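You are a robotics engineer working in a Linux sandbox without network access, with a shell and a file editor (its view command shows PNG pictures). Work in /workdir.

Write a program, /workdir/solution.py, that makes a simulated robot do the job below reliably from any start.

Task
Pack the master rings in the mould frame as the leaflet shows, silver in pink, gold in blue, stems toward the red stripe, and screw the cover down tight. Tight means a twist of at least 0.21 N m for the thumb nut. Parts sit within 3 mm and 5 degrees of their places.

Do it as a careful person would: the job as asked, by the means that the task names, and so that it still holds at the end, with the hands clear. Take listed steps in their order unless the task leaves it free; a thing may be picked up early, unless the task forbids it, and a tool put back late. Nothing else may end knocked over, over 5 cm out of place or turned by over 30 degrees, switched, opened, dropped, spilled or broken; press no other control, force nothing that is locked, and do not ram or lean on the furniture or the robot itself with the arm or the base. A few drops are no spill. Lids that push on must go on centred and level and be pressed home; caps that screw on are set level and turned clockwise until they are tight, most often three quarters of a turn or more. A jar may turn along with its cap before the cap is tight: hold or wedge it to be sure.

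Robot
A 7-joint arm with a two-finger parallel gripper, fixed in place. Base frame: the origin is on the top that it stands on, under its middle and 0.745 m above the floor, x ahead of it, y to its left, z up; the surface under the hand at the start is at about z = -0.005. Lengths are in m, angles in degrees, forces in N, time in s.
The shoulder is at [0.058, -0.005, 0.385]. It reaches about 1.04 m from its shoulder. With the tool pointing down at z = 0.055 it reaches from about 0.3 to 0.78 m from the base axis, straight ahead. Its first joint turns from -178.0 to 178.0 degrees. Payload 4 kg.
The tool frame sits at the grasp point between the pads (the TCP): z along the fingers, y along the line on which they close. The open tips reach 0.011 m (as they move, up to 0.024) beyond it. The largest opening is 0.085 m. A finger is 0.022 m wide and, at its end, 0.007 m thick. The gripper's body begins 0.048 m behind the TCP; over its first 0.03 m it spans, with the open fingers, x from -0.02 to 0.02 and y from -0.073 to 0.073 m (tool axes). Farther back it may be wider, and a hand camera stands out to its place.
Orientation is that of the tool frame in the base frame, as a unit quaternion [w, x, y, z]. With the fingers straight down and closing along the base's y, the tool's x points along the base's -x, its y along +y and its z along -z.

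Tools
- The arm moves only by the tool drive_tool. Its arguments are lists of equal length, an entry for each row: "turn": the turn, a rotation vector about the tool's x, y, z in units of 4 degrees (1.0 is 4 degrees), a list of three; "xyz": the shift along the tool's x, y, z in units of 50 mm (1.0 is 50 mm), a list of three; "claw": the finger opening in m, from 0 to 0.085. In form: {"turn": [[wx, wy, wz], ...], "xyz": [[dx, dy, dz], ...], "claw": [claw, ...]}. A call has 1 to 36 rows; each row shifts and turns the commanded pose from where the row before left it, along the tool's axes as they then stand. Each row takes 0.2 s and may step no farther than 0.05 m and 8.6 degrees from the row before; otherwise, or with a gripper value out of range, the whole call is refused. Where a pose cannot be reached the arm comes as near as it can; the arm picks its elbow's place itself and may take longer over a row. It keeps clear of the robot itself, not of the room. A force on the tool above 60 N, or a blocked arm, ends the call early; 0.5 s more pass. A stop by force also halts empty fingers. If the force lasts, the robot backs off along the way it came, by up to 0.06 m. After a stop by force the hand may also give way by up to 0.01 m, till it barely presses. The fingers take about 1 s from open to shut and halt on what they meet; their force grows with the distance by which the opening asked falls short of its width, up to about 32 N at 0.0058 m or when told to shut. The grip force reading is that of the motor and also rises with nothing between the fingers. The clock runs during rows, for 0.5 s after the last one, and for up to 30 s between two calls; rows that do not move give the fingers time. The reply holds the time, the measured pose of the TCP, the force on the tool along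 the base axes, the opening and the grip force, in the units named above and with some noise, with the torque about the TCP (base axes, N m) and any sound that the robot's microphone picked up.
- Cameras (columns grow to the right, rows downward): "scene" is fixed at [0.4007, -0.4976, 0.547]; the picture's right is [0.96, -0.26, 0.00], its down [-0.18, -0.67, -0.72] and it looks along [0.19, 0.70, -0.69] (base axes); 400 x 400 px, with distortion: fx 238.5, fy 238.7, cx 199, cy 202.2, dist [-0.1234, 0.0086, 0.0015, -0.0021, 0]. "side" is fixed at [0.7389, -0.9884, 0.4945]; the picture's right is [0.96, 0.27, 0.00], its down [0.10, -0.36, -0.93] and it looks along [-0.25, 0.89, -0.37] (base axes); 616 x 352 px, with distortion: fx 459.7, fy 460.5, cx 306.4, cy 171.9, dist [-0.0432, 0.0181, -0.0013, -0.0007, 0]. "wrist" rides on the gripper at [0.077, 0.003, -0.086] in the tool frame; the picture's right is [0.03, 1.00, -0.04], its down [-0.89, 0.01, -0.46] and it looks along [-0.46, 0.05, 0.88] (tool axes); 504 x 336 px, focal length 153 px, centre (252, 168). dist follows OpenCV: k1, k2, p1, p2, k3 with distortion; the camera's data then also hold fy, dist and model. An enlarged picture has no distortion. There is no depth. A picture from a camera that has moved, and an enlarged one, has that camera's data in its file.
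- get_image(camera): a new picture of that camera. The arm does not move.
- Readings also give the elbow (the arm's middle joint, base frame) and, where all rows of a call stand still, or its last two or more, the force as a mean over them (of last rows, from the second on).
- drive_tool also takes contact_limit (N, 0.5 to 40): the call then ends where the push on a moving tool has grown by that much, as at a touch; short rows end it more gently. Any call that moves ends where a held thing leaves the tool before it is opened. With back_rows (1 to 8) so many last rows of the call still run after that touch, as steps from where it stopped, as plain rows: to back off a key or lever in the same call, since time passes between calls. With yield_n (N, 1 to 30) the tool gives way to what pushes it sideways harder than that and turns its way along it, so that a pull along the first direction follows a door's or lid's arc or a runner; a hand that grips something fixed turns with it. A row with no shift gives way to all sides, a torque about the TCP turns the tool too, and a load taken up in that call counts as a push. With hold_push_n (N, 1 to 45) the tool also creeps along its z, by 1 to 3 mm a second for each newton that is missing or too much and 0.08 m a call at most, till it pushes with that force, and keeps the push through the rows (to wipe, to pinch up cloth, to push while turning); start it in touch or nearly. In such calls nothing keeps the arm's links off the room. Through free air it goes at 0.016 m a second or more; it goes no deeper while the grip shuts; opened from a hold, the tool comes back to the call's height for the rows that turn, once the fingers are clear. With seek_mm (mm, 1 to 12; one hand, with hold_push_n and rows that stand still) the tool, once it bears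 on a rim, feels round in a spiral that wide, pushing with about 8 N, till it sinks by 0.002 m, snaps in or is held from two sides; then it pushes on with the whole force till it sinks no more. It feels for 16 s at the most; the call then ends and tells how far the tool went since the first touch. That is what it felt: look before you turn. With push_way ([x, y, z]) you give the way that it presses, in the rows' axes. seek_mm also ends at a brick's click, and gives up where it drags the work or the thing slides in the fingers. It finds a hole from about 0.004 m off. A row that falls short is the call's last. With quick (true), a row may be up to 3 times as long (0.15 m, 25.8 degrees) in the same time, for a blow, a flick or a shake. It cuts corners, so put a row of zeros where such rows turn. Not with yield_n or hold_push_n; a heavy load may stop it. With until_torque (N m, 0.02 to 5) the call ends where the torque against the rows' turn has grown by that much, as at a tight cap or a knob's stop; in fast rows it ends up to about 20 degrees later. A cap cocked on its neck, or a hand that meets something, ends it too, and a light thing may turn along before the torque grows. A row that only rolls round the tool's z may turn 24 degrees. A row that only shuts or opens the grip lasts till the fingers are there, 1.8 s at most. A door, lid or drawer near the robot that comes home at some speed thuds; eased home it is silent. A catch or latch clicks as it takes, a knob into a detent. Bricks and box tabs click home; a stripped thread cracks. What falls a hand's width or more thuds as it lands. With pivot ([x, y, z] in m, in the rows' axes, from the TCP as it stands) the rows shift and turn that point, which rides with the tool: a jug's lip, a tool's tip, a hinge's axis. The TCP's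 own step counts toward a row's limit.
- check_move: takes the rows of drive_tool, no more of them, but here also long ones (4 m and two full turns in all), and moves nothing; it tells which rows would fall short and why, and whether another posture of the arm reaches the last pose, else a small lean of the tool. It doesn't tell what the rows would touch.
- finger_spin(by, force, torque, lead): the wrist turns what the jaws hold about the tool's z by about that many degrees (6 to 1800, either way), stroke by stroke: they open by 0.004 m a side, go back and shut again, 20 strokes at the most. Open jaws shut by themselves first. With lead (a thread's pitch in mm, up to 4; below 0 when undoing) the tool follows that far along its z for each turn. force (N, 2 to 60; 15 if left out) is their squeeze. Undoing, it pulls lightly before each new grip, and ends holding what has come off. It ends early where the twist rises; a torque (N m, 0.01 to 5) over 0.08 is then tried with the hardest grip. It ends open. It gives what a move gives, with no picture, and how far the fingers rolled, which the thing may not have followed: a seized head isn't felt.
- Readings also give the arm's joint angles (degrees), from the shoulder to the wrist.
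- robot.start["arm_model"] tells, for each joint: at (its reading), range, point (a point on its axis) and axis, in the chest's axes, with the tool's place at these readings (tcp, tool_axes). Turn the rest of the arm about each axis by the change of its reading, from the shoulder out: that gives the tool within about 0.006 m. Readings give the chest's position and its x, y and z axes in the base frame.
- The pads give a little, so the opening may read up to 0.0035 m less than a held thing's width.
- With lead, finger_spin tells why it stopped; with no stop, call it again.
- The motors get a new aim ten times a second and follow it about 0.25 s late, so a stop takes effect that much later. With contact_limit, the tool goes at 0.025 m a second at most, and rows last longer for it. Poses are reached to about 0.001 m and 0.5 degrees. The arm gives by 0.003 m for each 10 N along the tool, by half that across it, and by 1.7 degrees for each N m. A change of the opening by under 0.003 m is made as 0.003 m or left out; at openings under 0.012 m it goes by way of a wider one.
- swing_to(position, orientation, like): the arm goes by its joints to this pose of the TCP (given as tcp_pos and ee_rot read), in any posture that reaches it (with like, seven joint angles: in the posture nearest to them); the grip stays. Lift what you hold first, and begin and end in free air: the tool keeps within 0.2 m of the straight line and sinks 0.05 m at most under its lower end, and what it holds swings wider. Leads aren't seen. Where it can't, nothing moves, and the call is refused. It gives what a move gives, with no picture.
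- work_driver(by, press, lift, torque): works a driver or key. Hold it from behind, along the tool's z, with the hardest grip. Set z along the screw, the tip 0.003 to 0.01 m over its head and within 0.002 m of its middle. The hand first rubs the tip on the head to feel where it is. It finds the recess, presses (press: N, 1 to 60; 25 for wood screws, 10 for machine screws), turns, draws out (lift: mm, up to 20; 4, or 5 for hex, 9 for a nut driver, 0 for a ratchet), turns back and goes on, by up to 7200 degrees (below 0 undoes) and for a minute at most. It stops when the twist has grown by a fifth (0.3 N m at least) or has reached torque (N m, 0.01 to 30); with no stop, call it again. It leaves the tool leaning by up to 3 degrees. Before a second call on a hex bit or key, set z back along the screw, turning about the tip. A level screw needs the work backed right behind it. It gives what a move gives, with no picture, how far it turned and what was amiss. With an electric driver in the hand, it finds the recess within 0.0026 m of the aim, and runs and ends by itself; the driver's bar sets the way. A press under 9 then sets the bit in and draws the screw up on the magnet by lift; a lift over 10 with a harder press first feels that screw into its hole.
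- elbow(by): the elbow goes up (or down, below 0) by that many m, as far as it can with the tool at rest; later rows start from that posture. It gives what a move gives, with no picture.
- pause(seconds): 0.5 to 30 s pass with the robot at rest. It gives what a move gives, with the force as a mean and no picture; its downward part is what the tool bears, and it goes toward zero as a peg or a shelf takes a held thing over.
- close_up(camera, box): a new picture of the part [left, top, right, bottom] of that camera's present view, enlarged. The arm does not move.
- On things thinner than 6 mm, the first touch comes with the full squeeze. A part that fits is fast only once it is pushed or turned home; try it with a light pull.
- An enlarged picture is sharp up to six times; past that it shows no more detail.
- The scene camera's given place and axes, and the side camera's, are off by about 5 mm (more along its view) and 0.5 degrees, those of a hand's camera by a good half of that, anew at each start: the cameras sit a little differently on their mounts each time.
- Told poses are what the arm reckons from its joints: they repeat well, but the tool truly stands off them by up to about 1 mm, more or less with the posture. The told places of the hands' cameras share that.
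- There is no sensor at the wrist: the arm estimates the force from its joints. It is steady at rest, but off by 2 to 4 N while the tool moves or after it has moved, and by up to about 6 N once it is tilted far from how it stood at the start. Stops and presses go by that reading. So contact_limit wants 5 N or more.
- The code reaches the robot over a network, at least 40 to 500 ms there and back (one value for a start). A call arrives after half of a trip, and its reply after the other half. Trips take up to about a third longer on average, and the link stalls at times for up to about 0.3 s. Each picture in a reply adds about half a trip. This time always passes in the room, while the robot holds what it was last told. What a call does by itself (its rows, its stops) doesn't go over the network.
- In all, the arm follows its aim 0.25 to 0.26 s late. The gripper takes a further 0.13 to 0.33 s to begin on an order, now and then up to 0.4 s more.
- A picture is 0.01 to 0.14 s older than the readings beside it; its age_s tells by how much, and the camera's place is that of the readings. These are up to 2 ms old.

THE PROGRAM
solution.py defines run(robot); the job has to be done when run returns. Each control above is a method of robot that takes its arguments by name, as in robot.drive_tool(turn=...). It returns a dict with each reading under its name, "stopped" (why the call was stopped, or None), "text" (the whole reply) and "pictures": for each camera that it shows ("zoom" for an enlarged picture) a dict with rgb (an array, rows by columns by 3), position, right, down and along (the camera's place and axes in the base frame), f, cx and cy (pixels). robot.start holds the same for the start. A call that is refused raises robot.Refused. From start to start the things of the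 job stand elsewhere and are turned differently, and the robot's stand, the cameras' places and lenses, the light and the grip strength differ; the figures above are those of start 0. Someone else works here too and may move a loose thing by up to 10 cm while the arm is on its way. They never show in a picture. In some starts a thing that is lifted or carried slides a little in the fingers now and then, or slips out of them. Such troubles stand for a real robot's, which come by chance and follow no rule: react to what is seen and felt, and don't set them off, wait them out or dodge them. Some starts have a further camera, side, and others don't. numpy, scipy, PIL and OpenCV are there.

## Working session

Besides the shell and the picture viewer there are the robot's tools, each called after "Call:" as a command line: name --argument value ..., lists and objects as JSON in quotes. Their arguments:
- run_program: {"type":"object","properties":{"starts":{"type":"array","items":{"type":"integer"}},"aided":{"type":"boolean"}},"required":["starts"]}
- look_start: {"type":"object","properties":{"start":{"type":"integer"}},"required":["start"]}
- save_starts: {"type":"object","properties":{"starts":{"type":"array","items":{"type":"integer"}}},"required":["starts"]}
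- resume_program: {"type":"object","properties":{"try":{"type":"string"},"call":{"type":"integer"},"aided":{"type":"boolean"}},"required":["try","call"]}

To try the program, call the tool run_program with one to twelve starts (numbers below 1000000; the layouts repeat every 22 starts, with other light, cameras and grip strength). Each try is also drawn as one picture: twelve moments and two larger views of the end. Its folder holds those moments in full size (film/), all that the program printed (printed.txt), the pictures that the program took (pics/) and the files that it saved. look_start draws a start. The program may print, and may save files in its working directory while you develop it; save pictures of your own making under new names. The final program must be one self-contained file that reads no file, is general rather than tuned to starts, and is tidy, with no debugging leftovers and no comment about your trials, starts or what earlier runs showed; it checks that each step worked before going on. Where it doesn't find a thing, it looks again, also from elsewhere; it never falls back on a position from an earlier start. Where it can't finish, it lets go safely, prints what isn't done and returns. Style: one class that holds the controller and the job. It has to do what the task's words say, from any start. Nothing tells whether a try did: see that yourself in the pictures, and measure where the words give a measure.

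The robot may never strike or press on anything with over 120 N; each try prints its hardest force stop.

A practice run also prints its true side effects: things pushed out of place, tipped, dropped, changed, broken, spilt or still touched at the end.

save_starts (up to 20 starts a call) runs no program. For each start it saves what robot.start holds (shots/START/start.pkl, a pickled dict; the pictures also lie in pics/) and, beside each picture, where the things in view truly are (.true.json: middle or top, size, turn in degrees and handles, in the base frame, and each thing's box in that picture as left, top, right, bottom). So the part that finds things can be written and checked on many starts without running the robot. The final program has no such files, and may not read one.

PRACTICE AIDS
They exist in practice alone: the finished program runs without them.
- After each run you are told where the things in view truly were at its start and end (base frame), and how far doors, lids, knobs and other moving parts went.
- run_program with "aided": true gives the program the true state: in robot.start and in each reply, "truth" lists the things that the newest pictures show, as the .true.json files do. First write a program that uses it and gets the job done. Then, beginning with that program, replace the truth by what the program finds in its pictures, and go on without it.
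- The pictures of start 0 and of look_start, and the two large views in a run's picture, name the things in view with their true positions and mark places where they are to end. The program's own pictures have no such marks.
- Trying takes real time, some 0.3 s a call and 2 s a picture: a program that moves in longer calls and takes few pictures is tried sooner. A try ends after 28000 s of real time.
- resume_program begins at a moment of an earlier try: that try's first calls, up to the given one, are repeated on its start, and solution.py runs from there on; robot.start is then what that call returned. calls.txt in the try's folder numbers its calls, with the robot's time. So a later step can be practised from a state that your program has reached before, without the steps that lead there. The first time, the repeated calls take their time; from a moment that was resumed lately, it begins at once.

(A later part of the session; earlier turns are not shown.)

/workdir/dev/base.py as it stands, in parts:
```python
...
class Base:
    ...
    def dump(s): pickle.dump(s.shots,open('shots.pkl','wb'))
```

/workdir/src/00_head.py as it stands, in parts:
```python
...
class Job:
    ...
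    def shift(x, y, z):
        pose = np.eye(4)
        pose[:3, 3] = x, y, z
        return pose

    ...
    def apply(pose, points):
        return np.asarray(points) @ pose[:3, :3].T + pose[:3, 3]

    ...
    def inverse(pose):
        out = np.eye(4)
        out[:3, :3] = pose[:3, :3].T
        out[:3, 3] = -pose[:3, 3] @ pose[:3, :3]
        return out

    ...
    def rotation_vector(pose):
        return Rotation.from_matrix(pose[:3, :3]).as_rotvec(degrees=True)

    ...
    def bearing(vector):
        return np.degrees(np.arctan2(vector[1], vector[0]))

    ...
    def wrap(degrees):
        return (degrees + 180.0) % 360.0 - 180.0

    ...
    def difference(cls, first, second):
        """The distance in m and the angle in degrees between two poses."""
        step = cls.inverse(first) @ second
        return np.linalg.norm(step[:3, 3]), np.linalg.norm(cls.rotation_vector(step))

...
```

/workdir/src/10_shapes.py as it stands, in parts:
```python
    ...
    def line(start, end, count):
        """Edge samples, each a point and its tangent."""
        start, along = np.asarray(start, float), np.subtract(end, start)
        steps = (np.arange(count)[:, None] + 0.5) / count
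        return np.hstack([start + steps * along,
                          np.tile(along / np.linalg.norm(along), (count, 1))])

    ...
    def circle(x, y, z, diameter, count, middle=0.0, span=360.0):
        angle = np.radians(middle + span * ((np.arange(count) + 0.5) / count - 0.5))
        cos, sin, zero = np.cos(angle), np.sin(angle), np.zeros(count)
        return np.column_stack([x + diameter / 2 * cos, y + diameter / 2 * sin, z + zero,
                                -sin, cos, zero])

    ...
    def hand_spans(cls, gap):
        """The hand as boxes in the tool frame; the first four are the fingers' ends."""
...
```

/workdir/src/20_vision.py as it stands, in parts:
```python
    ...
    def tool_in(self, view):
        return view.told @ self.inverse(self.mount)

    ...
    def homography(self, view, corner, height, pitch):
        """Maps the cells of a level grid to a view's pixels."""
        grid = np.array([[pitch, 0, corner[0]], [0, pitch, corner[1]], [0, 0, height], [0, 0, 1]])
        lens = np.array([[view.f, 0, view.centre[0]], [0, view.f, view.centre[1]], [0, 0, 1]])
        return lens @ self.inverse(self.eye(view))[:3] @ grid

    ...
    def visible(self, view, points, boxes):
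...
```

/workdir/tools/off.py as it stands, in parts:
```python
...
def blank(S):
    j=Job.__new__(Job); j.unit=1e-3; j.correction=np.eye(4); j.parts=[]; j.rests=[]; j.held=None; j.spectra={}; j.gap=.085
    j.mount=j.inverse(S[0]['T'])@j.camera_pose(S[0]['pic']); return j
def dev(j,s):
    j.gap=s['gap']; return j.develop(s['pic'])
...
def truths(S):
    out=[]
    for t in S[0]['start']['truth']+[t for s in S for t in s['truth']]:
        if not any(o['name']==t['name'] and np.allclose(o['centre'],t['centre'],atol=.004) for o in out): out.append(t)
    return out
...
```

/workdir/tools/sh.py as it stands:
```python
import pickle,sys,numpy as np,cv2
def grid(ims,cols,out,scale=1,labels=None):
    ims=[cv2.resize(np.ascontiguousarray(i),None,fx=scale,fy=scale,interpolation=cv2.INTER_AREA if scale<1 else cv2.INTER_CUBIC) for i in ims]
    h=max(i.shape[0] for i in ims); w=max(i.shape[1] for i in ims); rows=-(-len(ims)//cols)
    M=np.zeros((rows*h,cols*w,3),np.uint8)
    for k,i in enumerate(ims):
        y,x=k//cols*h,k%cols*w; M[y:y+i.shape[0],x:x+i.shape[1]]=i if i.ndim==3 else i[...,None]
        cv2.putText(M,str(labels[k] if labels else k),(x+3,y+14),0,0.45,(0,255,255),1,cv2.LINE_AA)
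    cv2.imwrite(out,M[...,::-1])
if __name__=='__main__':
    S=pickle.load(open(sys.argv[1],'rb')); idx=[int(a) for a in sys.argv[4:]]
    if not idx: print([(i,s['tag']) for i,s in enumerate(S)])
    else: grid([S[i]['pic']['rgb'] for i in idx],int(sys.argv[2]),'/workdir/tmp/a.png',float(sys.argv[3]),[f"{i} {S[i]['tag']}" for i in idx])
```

```bash
cd /workdir && python3 tools/sh.py runs/004_start0/shots.pkl 3 0.9 1 11 12 14 16 18 20 23 26 && ls runs && python3 -c "
import pickle
S=pickle.load(open('data/survey22.pkl','rb'))
import json
for t in S[0]['start']['truth']: print({k:v for k,v in t.items() if k!='box'})
print(S[0]['start'].keys())
print(S[0]['start']['arm_model'])
"
```

```text
002_start0
004_start0
005_start0
007_start22
007_start23
007_start24
007_start25
007_start26
007_start27
007_start28
007_start29
007_start30
007_start31
008_start32
008_start33
008_start34
008_start35
008_start36
008_start37
008_start38
008_start39
008_start40
008_start41
{'name': 'mould clamp base', 'centre': [0.333, -0.129, 0.021], 'size': [0.177, 0.116, 0.052], 'yaw': 57.0, 'tilt': 0, 'foot_top_z': [-0.005, 0.047]}
{'name': 'double mould frame', 'centre': [0.199, 0.033, 0.004], 'size': [0.164, 0.089, 0.018], 'yaw': -42.0, 'tilt': 0, 'foot_top_z': [-0.005, 0.012]}
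{'name': 'cover plate', 'centre': [0.525, -0.29, 0.007], 'size': [0.164, 0.089, 0.025], 'yaw': 144.0, 'tilt': 0, 'foot_top_z': [-0.005, 0.02]}
{'name': 'guide pin', 'centre': [0.578, -0.128, 0.017], 'size': [0.007, 0.007, 0.037], 'yaw': 161.0, 'tilt': 0, 'foot_top_z': [-0.002, 0.036]}
{'name': 'rubber bed', 'centre': [0.401, 0.32, 0.0], 'size': [0.043, 0.067, 0.011], 'yaw': 49.0, 'tilt': 0, 'foot_top_z': [-0.005, 0.006]}
{'name': 'master ring', 'centre': [0.486, 0.031, 0.019], 'size': [0.021, 0.048, 0.006], 'yaw': -97.0, 'tilt': 0, 'foot_top_z': [0.016, 0.022]}
{'name': 'rubber pad', 'centre': [0.367, 0.132, 0.01], 'size': [0.043, 0.067, 0.006], 'yaw': -42.0, 'tilt': 0, 'foot_top_z': [0.007, 0.014]}
{'name': 'guide pin', 'centre': [0.591, -0.163, 0.017], 'size': [0.007, 0.007, 0.037], 'yaw': 65.0, 'tilt': 0, 'foot_top_z': [-0.002, 0.036]}
{'name': 'rubber bed', 'centre': [0.262, 0.193, 0.0], 'size': [0.043, 0.067, 0.011], 'yaw': -40.0, 'tilt': 0, 'foot_top_z': [-0.005, 0.006]}
{'name': 'master ring', 'centre': [0.486, 0.091, 0.019], 'size': [0.021, 0.048, 0.006], 'yaw': -91.0, 'tilt': 0, 'foot_top_z': [0.016, 0.022]}
{'name': 'rubber pad', 'centre': [0.862, -0.219, 0.01], 'size': [0.043, 0.067, 0.006], 'yaw': -15.0, 'tilt': 0, 'foot_top_z': [0.007, 0.014]}
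{'name': 'thumb nut', 'centre': [0.531, -0.06, 0.002], 'size': [0.027, 0.027, 0.014], 'yaw': 24.0, 'tilt': 0, 'foot_top_z': [-0.005, 0.009]}
{'name': 'thumb nut', 'centre': [0.715, -0.237, 0.002], 'size': [0.027, 0.027, 0.014], 'yaw': 33.0, 'tilt': 0, 'foot_top_z': [-0.005, 0.009]}
{'name': 'ring rest', 'centre': [0.5, 0.06, 0.008], 'size': [0.115, 0.037, 0.026], 'yaw': -91.0, 'tilt': 0, 'foot_top_z': [-0.005, 0.02]}
{'name': 'leaflet', 'centre': [0.648, 0.156, 0.13], 'size': [0.428, 0.196, 0.27], 'yaw': -44.0, 'tilt': 0, 'foot_top_z': [-0.005, 0.265]}
{'name': 'pin block', 'centre': [0.6, -0.185, 0.002], 'size': [0.158, 0.041, 0.015], 'yaw': -69.0, 'tilt': 0, 'foot_top_z': [-0.005, 0.01]}
dict_keys(['stopped', 'text', 'time', 'tcp_pos', 'ee_rot', 'ft_force', 'moment', 'finger_gap', 'finger_force', 'joint angles', 'elbow', 'chest position', 'chest axes', 'truth', 'pictures', 'arm_model'])
{'at': [26.13, 39.06, 48.16, 93.97, -32.31, 61.73, -148.56], 'range': [[-175.0, 175.0], [-126.0, 126.0], [-175.0, 175.0], [2.0, 145.0], [-175.0, 175.0], [-117.0, 117.0], [-175.0, 175.0]], 'point': [[0.06, 0.0, -0.1283], [0.0624, -0.0048, 0.0], [0.1842, 0.0478, 0.1634], [0.3046, 0.1116, 0.3238], [0.4628, 0.0214, 0.2222], [0.5426, -0.027, 0.1721], [0.5429, -0.0267, 0.0046]], 'axis': [[0.0, 0.0, 1.0], [-0.4404, 0.8978, 0.0], [-0.5657, -0.2775, -0.7765], [0.2257, 0.8536, -0.4694], [-0.752, 0.459, 0.4731], [0.5218, 0.8531, 0.0018], [-0.0015, -0.0012, 1.0]], 'slides': [False, False, False, False, False, False, False], 'tcp': [0.5431, -0.0265, -0.1374], 'tool_axes': [[-1.0, 0.0001, -0.0015], [0.0001, 1.0, 0.0012], [0.0015, 0.0012, -1.0]]}
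```

View /workdir/tmp/a.png

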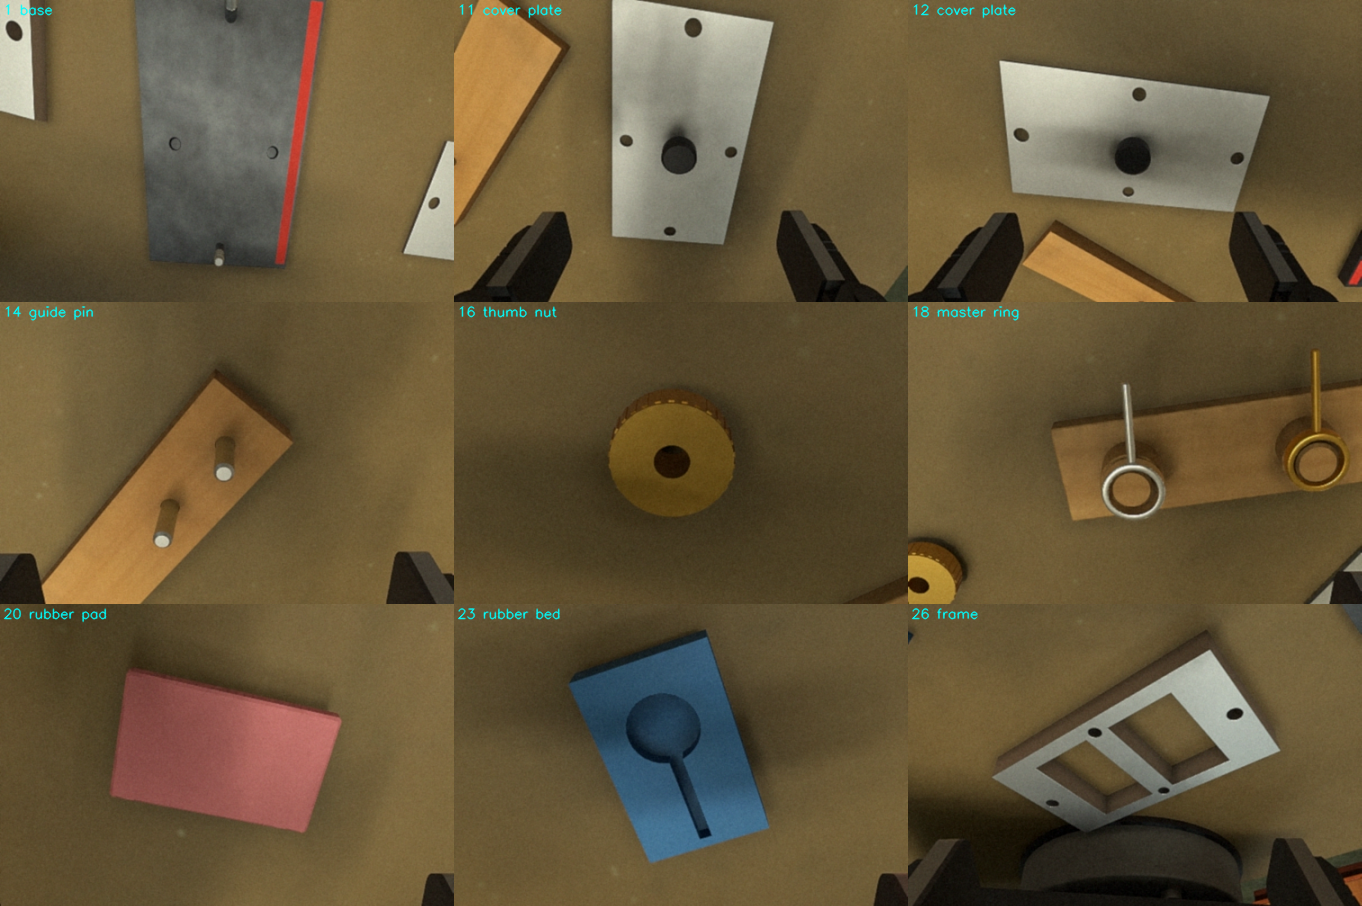

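View /workdir/start0/pics/000_side.png

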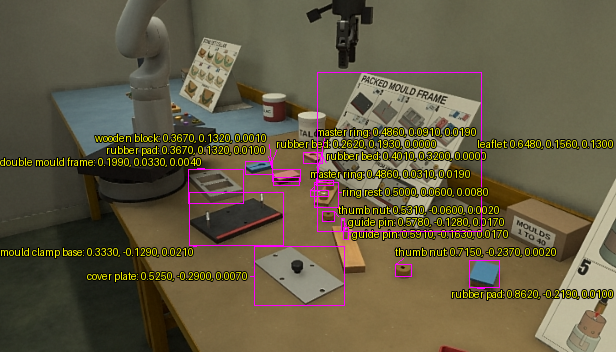

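```bash
cd /workdir && cat tools/maps.py tools/truth.py; python3 - <<'E'
import sys; sys.path.insert(0,'tools')
from off import *
ims=[]
for n in range(22,42):
    S=pickle.load(open(f'data/survey{n}.pkl','rb')); T=truths(S)
    pickle.dump(T,open(f'data/truth{n}.pkl','wb'))
    im=np.full((330,330,3),255,np.uint8); k=200
    P=lambda x,y:(int((165-y*k)*16),int((260-x*k)*16))
    for r in (.3,.5,.7,.9): cv2.circle(im,P(.06,0),int(r*k*16),(220,220,220),1,cv2.LINE_AA,4)
    cv2.polylines(im,[np.array([P(-.095,-.125),P(.117,-.125),P(.117,.213),P(-.095,.213)])],True,(0,0,0),1,cv2.LINE_AA,4)
    col={'mould clamp base':(0,0,0),'double mould frame':(120,120,120),'cover plate':(0,160,0),'rubber bed':(0,0,255),'rubber pad':(255,0,255),'thumb nut':(230,160,0),'leaflet':(255,0,0),'master ring':(0,200,200),'guide pin':(0,0,0)}
    for t in T:
        a=np.radians(t['yaw']); R=np.array([[np.cos(a),-np.sin(a)],[np.sin(a),np.cos(a)]])
        pts=[P(*(np.array(t['centre'][:2])+R@(np.array(t['size'][:2])/2*s))) for s in ((1,1),(1,-1),(-1,-1),(-1,1))]
        cv2.polylines(im,[np.array(pts)],True,col.get(t['name'],(160,100,50)),1,cv2.LINE_AA,4)
        if t['name']=='leaflet': cv2.line(im,pts[0],pts[3],(255,0,0),3,cv2.LINE_AA,4)
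    ims.append(im[50:])
    print(n,sorted(set(t['name'] for t in T)-set(col)),len(T), S[0]['start']['tcp_pos'])
grid(ims,5,'tmp/a.png',1,list(range(20)))
E
```

```text
import sys; sys.path.insert(0,'/workdir/tools')
from truth import things
import numpy as np, cv2, pickle
col={'mould clamp base':(40,40,40),'double mould frame':(150,150,150),'cover plate':(200,120,200),'guide pin':(0,0,255),'rubber bed':(255,0,0),'master ring':(0,160,160),'rubber pad':(255,160,0),'thumb nut':(0,120,255),'leaflet':(0,160,0)}
def draw(s,S=330):
    im=np.full((int(1.5*S),int(1.25*S),3),255,np.uint8)
    P=lambda x,y:(int((x+0.2)*S),int((0.9-y)*S))
    for r in (0.24,0.72): cv2.circle(im,P(0.06,0),int(r*S),(220,220,220),1)
    cv2.circle(im,P(0.06,0),int(0.046*S),(0,0,0),1)
    for t in things(s):
        c=np.array(t['centre'][:2]); a=np.radians(t['yaw']); R=np.array([[np.cos(a),-np.sin(a)],[np.sin(a),np.cos(a)]])
        pts=[P(*(c+R@(np.array(k)*t['size'][:2]/2))) for k in ((1,1),(1,-1),(-1,-1),(-1,1))]
        cv2.polylines(im,[np.array(pts)],True,col.get(t['name'],(120,160,200)),1,cv2.LINE_AA)
        if t['name'] in('mould clamp base','rubber bed','master ring','leaflet'): cv2.line(im,P(*c),P(*(c+R@np.array([0,-t['size'][1]/2]))),(0,0,255),1)
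    d=pickle.load(open(f'/workdir/shots/{s}/start.pkl','rb'))
    cv2.drawMarker(im,P(*d['tcp_pos'][:2]),(0,0,0),cv2.MARKER_CROSS,8)
    cv2.putText(im,str(s),(5,20),0,0.7,(0,0,0),2)
    cv2.rectangle(im,(0,0),(im.shape[1]-1,im.shape[0]-1),(0,0,0))
    return im
ims=[draw(s) for s in range(20)]
cv2.imwrite('/workdir/tmp/a.png',np.vstack([np.hstack(ims[i:i+5]) for i in range(0,20,5)]))
import json,glob
def things(s):
    out=[]
    for f in sorted(glob.glob(f'/workdir/shots/{s}/pics/*.true.json')):
        for t in json.load(open(f))['things']:
            if not any(o['name']==t['name'] and o['centre']==t['centre'] for o in out): out.append(t)
    return out
22 ['pin block', 'ring rest'] 16 [0.5431, -0.0267, 0.2472]
23 ['pin block', 'ring rest'] 16 [0.5379, -0.0778, 0.3116]
24 ['ring rest', 'wooden block'] 16 [0.4194, 0.1482, 0.2918]
25 ['mould carton', 'pin block', 'snuffer cap', 'wind guard', 'wooden block'] 18 [0.344, -0.3129, 0.2679]
26 ['talc jar', 'wooden block'] 16 [0.4507, 0.3033, 0.2982]
27 ['ring rest', 'talc jar', 'wooden block'] 16 [0.3618, 0.2405, 0.254]
28 ['ring rest'] 14 [0.4103, -0.286, 0.2734]
29 ['pin block', 'ring rest'] 16 [0.3928, 0.1701, 0.2996]
30 ['pin block', 'ring rest'] 16 [0.504, 0.2563, 0.2459]
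31 ['pin block', 'ring rest'] 16 [0.4791, -0.0231, 0.3434]
32 ['pin block', 'wooden block'] 16 [0.5408, 0.0485, 0.2674]
33 ['talc jar', 'wooden block'] 16 [0.2195, 0.4686, 0.2456]
34 ['pin block', 'ring rest'] 16 [0.4353, 0.3331, 0.3021]
35 ['ring rest'] 14 [0.5515, -0.1225, 0.2998]
36 [] 13 [0.5242, -0.1427, 0.3093]
37 ['burner collar', 'pin block', 'ring rest', 'snuffer cap', 'wind guard'] 20 [0.4868, 0.3267, 0.3158]
38 ['ring rest', 'wooden block'] 16 [0.4863, 0.2422, 0.3394]
39 ['pin block', 'ring rest'] 15 [0.5406, 0.0889, 0.2967]
40 ['pin block', 'wooden block'] 16 [0.5404, 0.0589, 0.3171]
41 ['pin block', 'ring rest'] 16 [0.3657, 0.3152, 0.2466]
```

View /workdir/tmp/a.png

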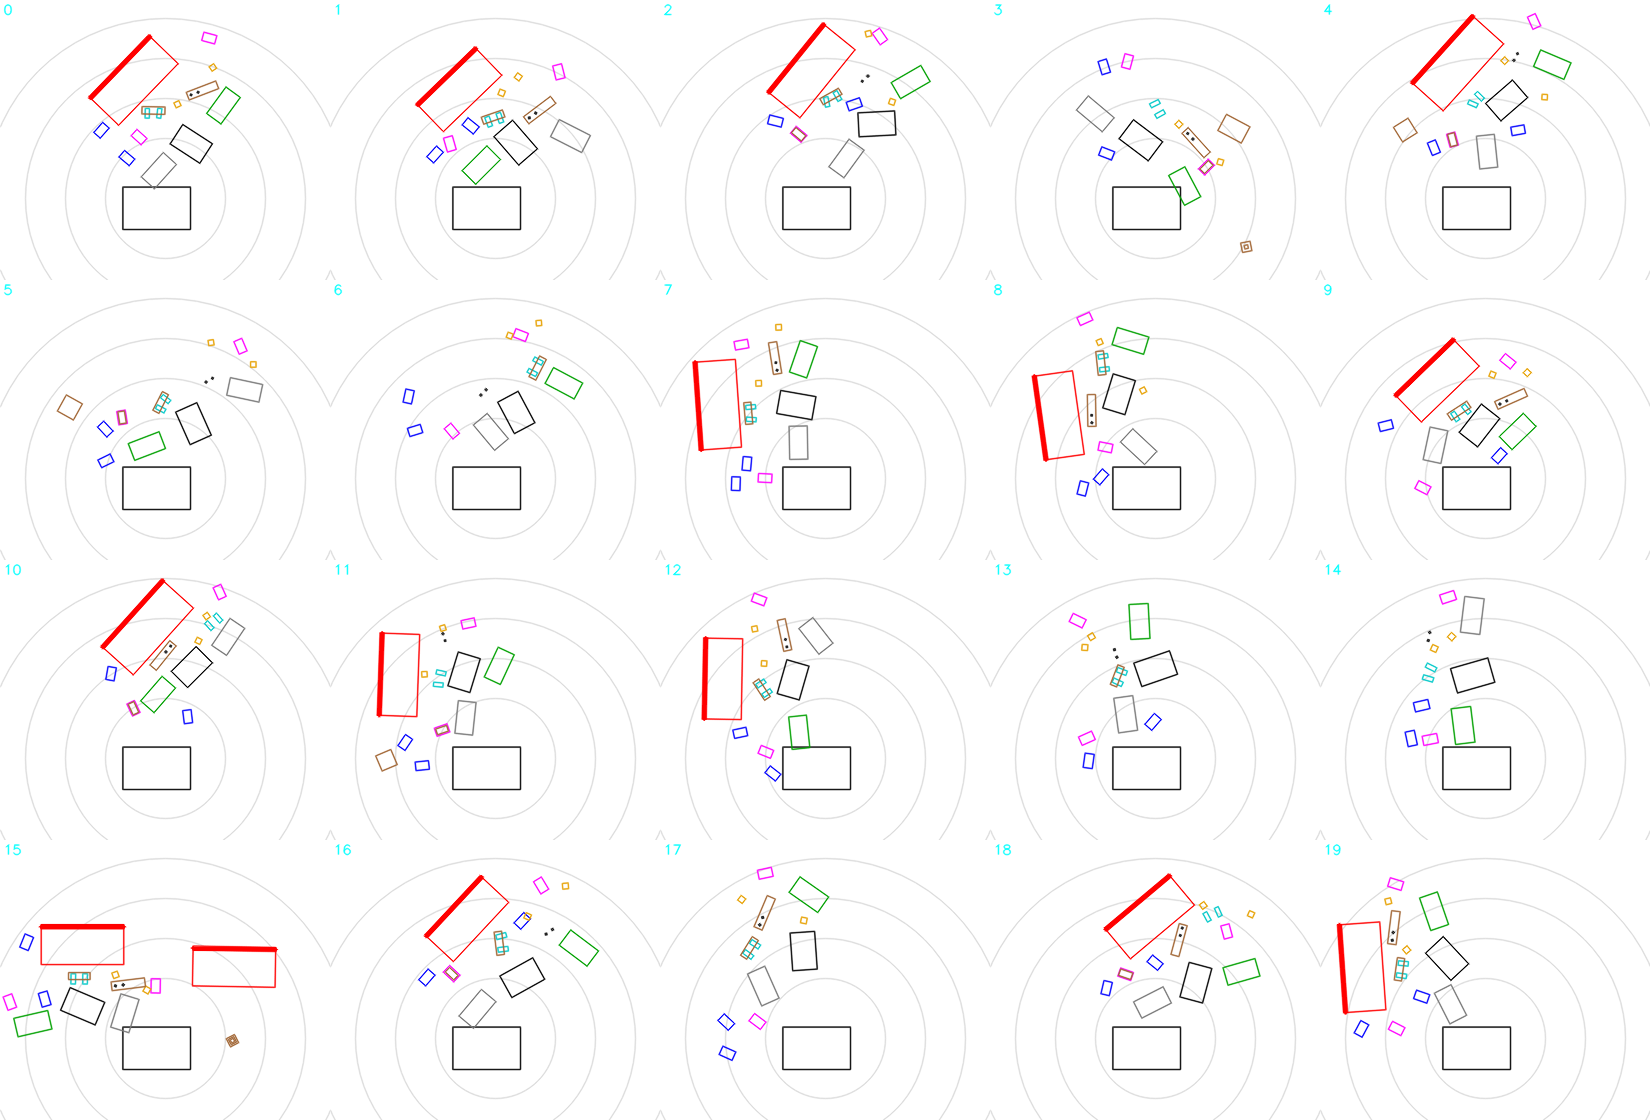

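```bash
cd /workdir && cut -c1-175 runs/005_start0/printed.txt | head -60; python3 - <<'E'
import pickle,numpy as np
for n in range(22,42):
    t=pickle.load(open(f'data/truth{n}.pkl','rb'))[0]; a=np.radians(t['yaw']); k=t['size'][0]/184
    c=np.array(t['centre'][:2])-[.06,0]; u=np.array([np.cos(a),np.sin(a)])
    print(n-22,[round(float(np.linalg.norm(c+s*u*75.6*k)),3) for s in(1,-1)],end='; ')
E
```

```text
swing t 8.5 err [-0.3 -0.3  0.1] [0.03 0.11 0.01] q [-21.7  43.3   0.6 133.7  -7.8   3.1  -3.1] like [-22.  43.   0. 134.  -1.   3. -10.] fk err [ 0.2 -0.7 -0.1] None [-0.9, 1
line t 10.9 err [-0.3 -0.2 -0.1] [0.03 0.11 0.01] q [-21.7  43.3   0.6 133.7  -7.8   3.1  -3.1] None [-1.0, 1.1, 0.3] 0.0 18.3 []
small
line t 11.9 err [-0.6 -0.2 -0.1] [0.03 0.11 0.01] q [-21.7  43.3   0.6 133.7  -7.8   3.1  -3.1] None [-1.0, 1.2, 0.2] 0.0 18.0 []
line t 12.9 err [ 0.1 -0.5 -0.2] [0.03 0.11 0.01] q [-21.6  43.3   0.6 133.5  -7.8   3.3  -3.1] None [-1.1, 1.6, -0.4] 0.0 18.6 []
line t 13.9 err [-0.3 -0.5 -0.2] [0.03 0.11 0.01] q [-21.6  43.3   0.6 133.5  -7.8   3.3  -3.1] None [-1.3, 1.5, -0.4] 0.0 17.7 []
line t 14.9 err [-0.  -0.5 -0.2] [0.03 0.11 0.01] q [-21.6  43.3   0.6 133.5  -7.8   3.3  -3.1] None [-1.2, 1.4, -0.2] 0.0 17.7 []
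line t 15.9 err [ 0.3 -0.5 -0.2] [0.03 0.11 0.01] q [-21.6  43.3   0.6 133.5  -7.8   3.3  -3.1] None [-1.3, 1.3, -0.3] 0.0 17.9 []
line t 16.9 err [-0.3  0.5 -0.3] [0.03 0.11 0.01] q [-21.5  43.3   0.6 133.7  -7.9   3.1  -3.2] None [-0.9, 1.2, -0.6] 0.0 18.4 []
line t 17.9 err [-0.3  0.9 -0.2] [0.03 0.11 0.01] q [-21.5  43.3   0.6 133.7  -7.9   3.1  -3.2] None [-1.0, 1.3, -0.6] 0.0 18.7 []
line t 18.8 err [-0.3  0.9 -0.2] [0.03 0.11 0.01] q [-21.5  43.3   0.6 133.7  -7.9   3.1  -3.2] None [-1.1, 1.4, -0.8] 0.0 17.7 []
line t 19.8 err [-0.3  0.9 -0.2] [0.03 0.11 0.01] q [-21.5  43.3   0.6 133.7  -7.9   3.1  -3.2] None [-1.1, 1.3, -0.8] 0.0 17.7 []
touch
line t 20.8 err [ 0.2  0.  -0.7] [0.07 0.22 0.01] q [-22.2  48.7  -0.3 133.2  -7.9  -1.7  -3.1] None [0.2, 0.0, -0.3] 0.0 18.0 []
line t 21.8 err [ 0.3  0.2 -0.1] [0.03 0.11 0.01] q [-22.2  48.6  -0.3 133.3  -7.9  -1.8  -3.1] None [0.3, -0.2, -0.4] 0.0 18.1 []
line t 24.9 err [-0.   0.5 12. ] [0.03 0.11 0.01] q [-22.4  50.1  -0.6 133.1  -7.8  -3.   -3.1] stopped in row 11: the force on the tool changed by as much as was asked; the c
[0.3429, -0.1126, 0.0316]
time: 24.9
tcp_pos: [0.3429, -0.1126, 0.0316]
ee_rot: [0.0, 0.959, -0.284, -0.001]
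ft_force: [0.0, 0.0, 0.0]
moment: [0.1, -0.13, 0.08]
finger_gap: 0.0
finger_force: 18.1
joint angles: [-22.4, 50.1, -0.6, 133.1, -7.8, -3.0, -3.1]
elbow: [0.356, -0.128, 0.6551]
joints allow a turn about the tool's z of: [250.0, -270.0]
chest position: [-0.0001, -0.0001, 0.3849]
chest axes: [[1.0, 0.0, 0.0], [0.0, 1.0, 0.0], [0.0, 0.0, 1.0]]
stopped in row 11: the force on the tool changed by as much as was asked; the commanded pose now lies on the row's line, as far along as the tool got
pause [0.343, -0.1127, 0.0316] [0.2, -0.1, -0.1]
line t 27.6 err [0. 0. 0.] [0. 0. 0.] q [-22.4  50.1  -0.6 133.1  -7.8  -3.1  -3.1] None [0.3, 0.1, 0.0] 0.0 18.4 []
[0.343, -0.1127, 0.0316]
time: 27.6
tcp_pos: [0.343, -0.1127, 0.0316]
ee_rot: [0.0, 0.959, -0.284, -0.001]
ft_force: [0.3, 0.1, 0.0]
mean force: [0.29, 0.07, -0.01]
moment: [0.09, -0.11, 0.09]
finger_gap: 0.0
finger_force: 18.4
joint angles: [-22.4, 50.1, -0.6, 133.1, -7.8, -3.1, -3.1]
elbow: [0.356, -0.128, 0.6551]
joints allow a turn about the tool's z of: [250.0, -270.0]
chest position: [-0.0001, -0.0001, 0.3849]
chest axes: [[1.0, 0.0, 0.0], [0.0, 1.0, 0.0], [0.0, 0.0, 1.0]]
line t 28.6 err [-0.4 -0.2  0.8] [0. 0. 0.] q [-22.3  48.1  -0.3 133.5  -7.8  -1.5  -3.1] None [-0.1, 0.4, -0.7] 0.0 18.0 []
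line t 30.1 err [ 0.4 -0.1 -0.3] [0.03 0.11 0.01] q [-22.3  48.6  -0.3 133.2  -7.8  -1.8  -3.1] None [0.1, 0.9, -0.3] 0.028 0.1 []
line t 31.1 err [ 0.4 -0.1 -0.2] [0.03 0.11 0.01] q [-22.3  48.6  -0.3 133.2  -7.8  -1.8  -3.1] None [-0.1, 0.9, -0.4] 0.028 0.1 []
line t 34.3 err [ 0.1  0.2 11.8] [0.03 0.11 0.01] q [-22.5  50.1  -0.6 133.1  -7.8  -3.1  -3.1] stopped in row 12: the force on the tool changed by as much as was asked; the c
[0.343, -0.1129, 0.0314]
pause [0.3431, -0.113, 0.0314] [0.1, 0.7, -0.4]
line t 37.0 err [0. 0. 0.] [0. 0. 0.] q [-22.5  50.1  -0.6 133.1  -7.8  -3.1  -3.1] None [0.1, 0.5, -0.3] 0.028 0.0 []
[0.3431, -0.113, 0.0314]
line t 38.0 err [-0.7 -0.3 -0.1] [0. 0. 0.] q [-22.4  48.3  -0.3 133.4  -7.7  -1.6  -3.1] None [-1.1, -0.9, -1.8] 0.028 0.1 []
line t 39.5 err [-0.5 -0.3  0.2] [-0.13 -0.44  0.01] q [-22.7  48.5  -0.6 133.8  -7.7  -2.8  -3. ] None [-0.7, -0.5, -2.2] 0.044 0.0 []
line t 40.5 err [-0.4 -0.4  0.3] [-0.13 -0.44  0.01] q [-22.7  48.5  -0.6 133.8  -7.7  -2.8  -3. ] None [-0.9, -0.3, -2.2] 0.044 0.0 []
line t 44.0 err [ 0.1 -0.4 10.2] [-0.13 -0.44  0.01] q [-22.8  50.4  -0.8 133.5  -7.7  -4.3  -3.1] stopped in row 13: the force on the tool changed by as much as was asked; th
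[0.343, -0.1135, 0.0298]
pause [0.343, -0.1134, 0.0298] [-1.6, 0.8, -0.6]
0 [0.32, 0.301]; 1 [0.268, 0.341]; 2 [0.411, 0.503]; 3 [0.246, 0.362]; 4 [0.562, 0.445]; 5 [0.268, 0.358]; 6 [0.299, 0.401]; 7 [0.362, 0.438]; 8 [0.517, 0.406]; 9 [0.324, 0.22]; 10 [0.54, 0.414]; 11 [0.519, 0.403]; 12 [0.371, 0.484]; 13 [0.43, 0.48]; 14 [0.417, 0.437]; 15 [0.367, 0.521]; 16 [0.275, 0.397]; 17 [0.374, 0.527]; 18 [0.414, 0.277]; 19 [0.371, 0.517]; 
```

```bash
cd /workdir && cat > src/30_motion.py <<'E'
    # -------------------------------------------------------------- motion

    def note(self, reply):
        """Takes in the readings of a reply, and returns why the call stopped, if it did."""
        self.tool = self.shift(*reply["tcp_pos"])
        self.tool[:3, :3] = Rotation.from_quat(np.roll(reply["ee_rot"], -1)).as_matrix()
        self.joints = np.array(reply["joint angles"])
        self.gap = reply["finger_gap"]
        self.reply = reply
        return reply["stopped"]

    def chain(self, joints):
        """The tool's pose, and the joints' points and axes, at these joint angles."""
        pose, points, axes = np.eye(4), [], []
        for point, axis, angle in zip(self.arm.points, self.arm.axes, joints - self.arm.at):
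            points.append(self.apply(pose, point))
            axes.append(pose[:3, :3] @ axis)
            hinge = self.turn(axis, angle)
            hinge[:3, 3] = point - hinge[:3, :3] @ point
            pose = pose @ hinge
        return pose @ self.arm.tool, np.array(points), np.array(axes)

    @staticmethod
    def wrist(tool):
        """The way from the shoulder to the wrist."""
        return tool[:3, 3] - WRIST * tool[:3, 2] - SHOULDER

    def posture(self, tool):
        """Joint angles that reach a pose with the elbow up, or None."""
        wrist = self.wrist(tool)
        span = np.linalg.norm(wrist)
        if not NEAREST < span < FARTHEST:
            return None
        bend = np.arccos((span ** 2 - UPPER_ARM ** 2 - FOREARM ** 2) / (2 * UPPER_ARM * FOREARM))
        lean = np.arccos(wrist[2] / span) - np.arcsin(FOREARM * np.sin(bend) / span)
        heading, lean, bend = self.bearing(wrist), np.degrees(lean), np.degrees(bend)
        hand = self.turn(Y, -lean - bend) @ self.turn(Z, -heading) @ tool
        flex, side = np.degrees(np.arccos(np.clip(hand[2, 2], -1, 1))), self.bearing(hand[:, 2])
        if abs(side) > 90:
            flex, side = -flex, self.wrap(side + 180)
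        side *= min(1, abs(flex) / 30) ** 2
        roll = self.bearing((-hand[0, 0] - hand[1, 1], hand[0, 1] - hand[1, 0]))
        joints = np.array([heading, lean, 0, bend, -side, flex, self.wrap(side - roll)])
        ease = np.array([1, 1, 0.4, 1, 1, 1, 1])
        for _ in range(25):
            pose, points, axes = self.chain(joints)
            error = np.r_[tool[:3, 3] - pose[:3, 3],
                          WRIST * cv2.Rodrigues(tool[:3, :3] @ pose[:3, :3].T)[0].ravel()]
            if np.linalg.norm(error) < 0.3 * MM:
                return joints
            slopes = np.hstack([np.cross(axes, pose[:3, 3] - points), WRIST * axes]).T * ease
            step = ease * np.degrees(
                slopes.T @ np.linalg.solve(slopes @ slopes.T + 1e-5 * np.eye(6), error))
            joints = np.clip(joints + step / max(1, np.abs(step).max() / 20), *self.arm.limits)
        return None

    def between(self, start, end, step=0.03, degrees=6.0):
        """The poses after start on the straight way to end."""
        distance, angle = self.difference(start, end)
        count = int(max(distance / step, angle / degrees)) + 1
        rotation, way = self.rotation_vector(self.inverse(start) @ end), end[:3, 3] - start[:3, 3]
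        return [self.shift(*way * share) @ start @ self.turn(rotation, share)
                for share in np.arange(1, count + 1) / count]

    def follow(self, poses, **options):
        """Drives through the poses, a row each. Returns why it stopped early, if it did."""
        for first in range(0, len(poses), 36):
            batch = poses[first:first + 36]
            steps = [self.inverse(a) @ b for a, b in zip([self.tool] + batch, batch)]
            stopped = self.note(self.robot.drive_tool(
                turn=[(self.rotation_vector(step) / 4).tolist() for step in steps],
                xyz=[(step[:3, 3] / 0.05).tolist() for step in steps],
                claw=[self.claw] * len(steps), **options))
            if stopped:
                return stopped
        return None

    def move(self, pose, step=0.03, **options):
        return self.follow(self.between(self.tool, pose, step), **options)

    def feel(self, pose, step=1.5 * MM, force=7):
        """Moves slowly, and tells whether something was touched on the way."""
        return bool(self.move(pose, step, contact_limit=force))

    def settle(self, pose, tolerance=0.2 * MM):
        """Corrects what the joints' friction leaves of a move."""
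        tips = self.shift(0, 0, self.tip(self.gap))
        for _ in range(8):
            miss = self.inverse(self.tool @ tips) @ pose @ tips
            if (np.linalg.norm(miss[:3, 3] * (1, 1, 0.5)) < tolerance
                    and np.linalg.norm(self.rotation_vector(miss) * (0.3, 0.3, 1)) < tolerance / MM):
                return
            self.move(pose, 0.015)

    def set_claw(self, opening):
        self.claw = float(np.clip(opening, 0, OPEN))
        self.follow([self.tool] * 2)

    def swing(self, joints):
        """Goes to a posture by the joints, in short stretches."""
        start = self.joints
        count = int(np.abs((joints - start) * (1, 1, 1, 1, 0.6, 1, 0.25)).max() / 40) + 1
        for via in np.linspace(start, joints, count + 1)[1:]:
            pose = self.chain(via)[0]
            orientation = np.roll(Rotation.from_matrix(pose[:3, :3]).as_quat(), 1)
            try:
                stopped = self.note(self.robot.swing_to(
                    position=pose[:3, 3].tolist(), orientation=orientation.tolist(),
                    like=via.tolist()))
            except self.robot.Refused:
                stopped = self.move(pose)
            if stopped:
                return stopped
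        return None

E
cat > tmp/st.py <<'E'
import sys; sys.path.insert(0,'/workdir/tools')
from off import *
from multiprocessing import Pool
cv2.setNumThreads(1)
CELL=0.01; CORNER=np.array([-.6,-1.2]); CELLS=(190,240)
def surface_points(self, views):
    width,height=views[0].size
    pixels=np.dstack(np.meshgrid(np.arange(width),np.arange(height))).reshape(-1,2)
    rays=np.column_stack([(pixels-views[0].centre)/views[0].f,np.ones(len(pixels))])
    tool=self.tool_in(views[0])
    hand=[self.box(tool,*span) for span in self.hand_spans(OPEN)[:8]]
    free=self.visible(views[0],self.apply(self.eye(views[0]),rays),hand).reshape(height,width)
    free=ndimage.binary_erosion(free,iterations=5)
    details=[]
    for v in views:
        grey=v.tone.mean(axis=2)
        d=grey-cv2.GaussianBlur(grey,(0,0),3)
        details.append(d*free)
    levels=np.arange(-0.04,0.42,0.006)
    blur=lambda a:cv2.blur(a,(7,7))
    out=[]
    for i,v in enumerate(views):
        others=[k for k in (i-2,i-1,i+1,i+2) if 0<=k<len(views)]
        power=blur(details[i]**2); floor=(0.6*v.noise)**2
        scores=[]
        for z in levels:
            back=np.linalg.inv(self.homography(v,(0,0),z,1))
            agree=[]
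            for k in others:
                w=cv2.warpPerspective(details[k],self.homography(views[k],(0,0),z,1)@back,(width,height),flags=cv2.INTER_LINEAR|cv2.WARP_INVERSE_MAP)
                agree.append(np.maximum(0,2*blur(w*details[i])/(power+blur(w*w)+floor))**2)
            scores.append(sum(agree))
        scores=np.array(scores); best=scores.argmax(axis=0); top=scores.max(axis=0)
        scores[np.abs(np.arange(len(levels))[:,None,None]-best)<7]=0
        good=((top>1.4)&(scores.max(axis=0)<0.7*top)).ravel()
        e=self.eye(v); d=rays[good]@e[:3,:3].T
        out.append(e[:3,3]+d*((levels[best.ravel()[good]]-e[2,3])/d[:,2])[:,None])
    return out
def one(n):
    S=pickle.load(open(f'/workdir/data/survey{n}.pkl','rb')); j=blank(S); T=truths(S); t0=time.time()
    V=[dev(j,s) for s in S if s['tag']=='wide' and s['T'][2,3]>.47]
    P=surface_points(j,V)
    votes=np.zeros(CELLS+(50,),np.uint8); anyv=np.zeros(CELLS+(50,),bool)
    for p in P:
        h=np.histogramdd(p,bins=votes.shape,range=[(-.6,1.3),(-1.2,1.2),(-.04,.46)])[0]
        anyv|=h>0
        votes+=ndimage.uniform_filter(h,3)*27>3.5
    solid=anyv&(votes>=2)
    H=(solid*np.arange(1,51)).max(axis=2)
    im=cv2.applyColorMap((H*7).clip(0,255).astype(np.uint8),cv2.COLORMAP_JET)[...,::-1].copy(); im[H==0]=255
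    im=cv2.resize(im[::-1,::-1],None,fx=2,fy=2,interpolation=cv2.INTER_NEAREST)
    Q=lambda x,y:(int((1.2-y)*200*16),int((1.3-x)*200*16))
    for t in T:
        a=np.radians(t['yaw']); R=np.array([[np.cos(a),-np.sin(a)],[np.sin(a),np.cos(a)]])
        cv2.polylines(im,[np.array([Q(*(np.array(t['centre'][:2])+R@(np.array(t['size'][:2])/2*s))) for s in ((1,1),(1,-1),(-1,-1),(-1,1))])],True,(0,0,0),1,cv2.LINE_AA,4)
    print(n,time.time()-t0,V[0].noise)
    return im
if __name__=='__main__':
    N=[int(a) for a in sys.argv[1:]]
    with Pool(2) as p: grid(p.map(one,N),3,'/workdir/tmp/a.png',1,N)
E
python3 tmp/st.py 22 25 26 30 37 39
```

```text
22 9.144123554229736 0.103847265
26 8.547768592834473 0.09575169
37 8.396963357925415 0.060835466
25 9.499936819076538 0.09865719
30 9.043486595153809 0.07073927
39 8.953563213348389 0.07684584
```

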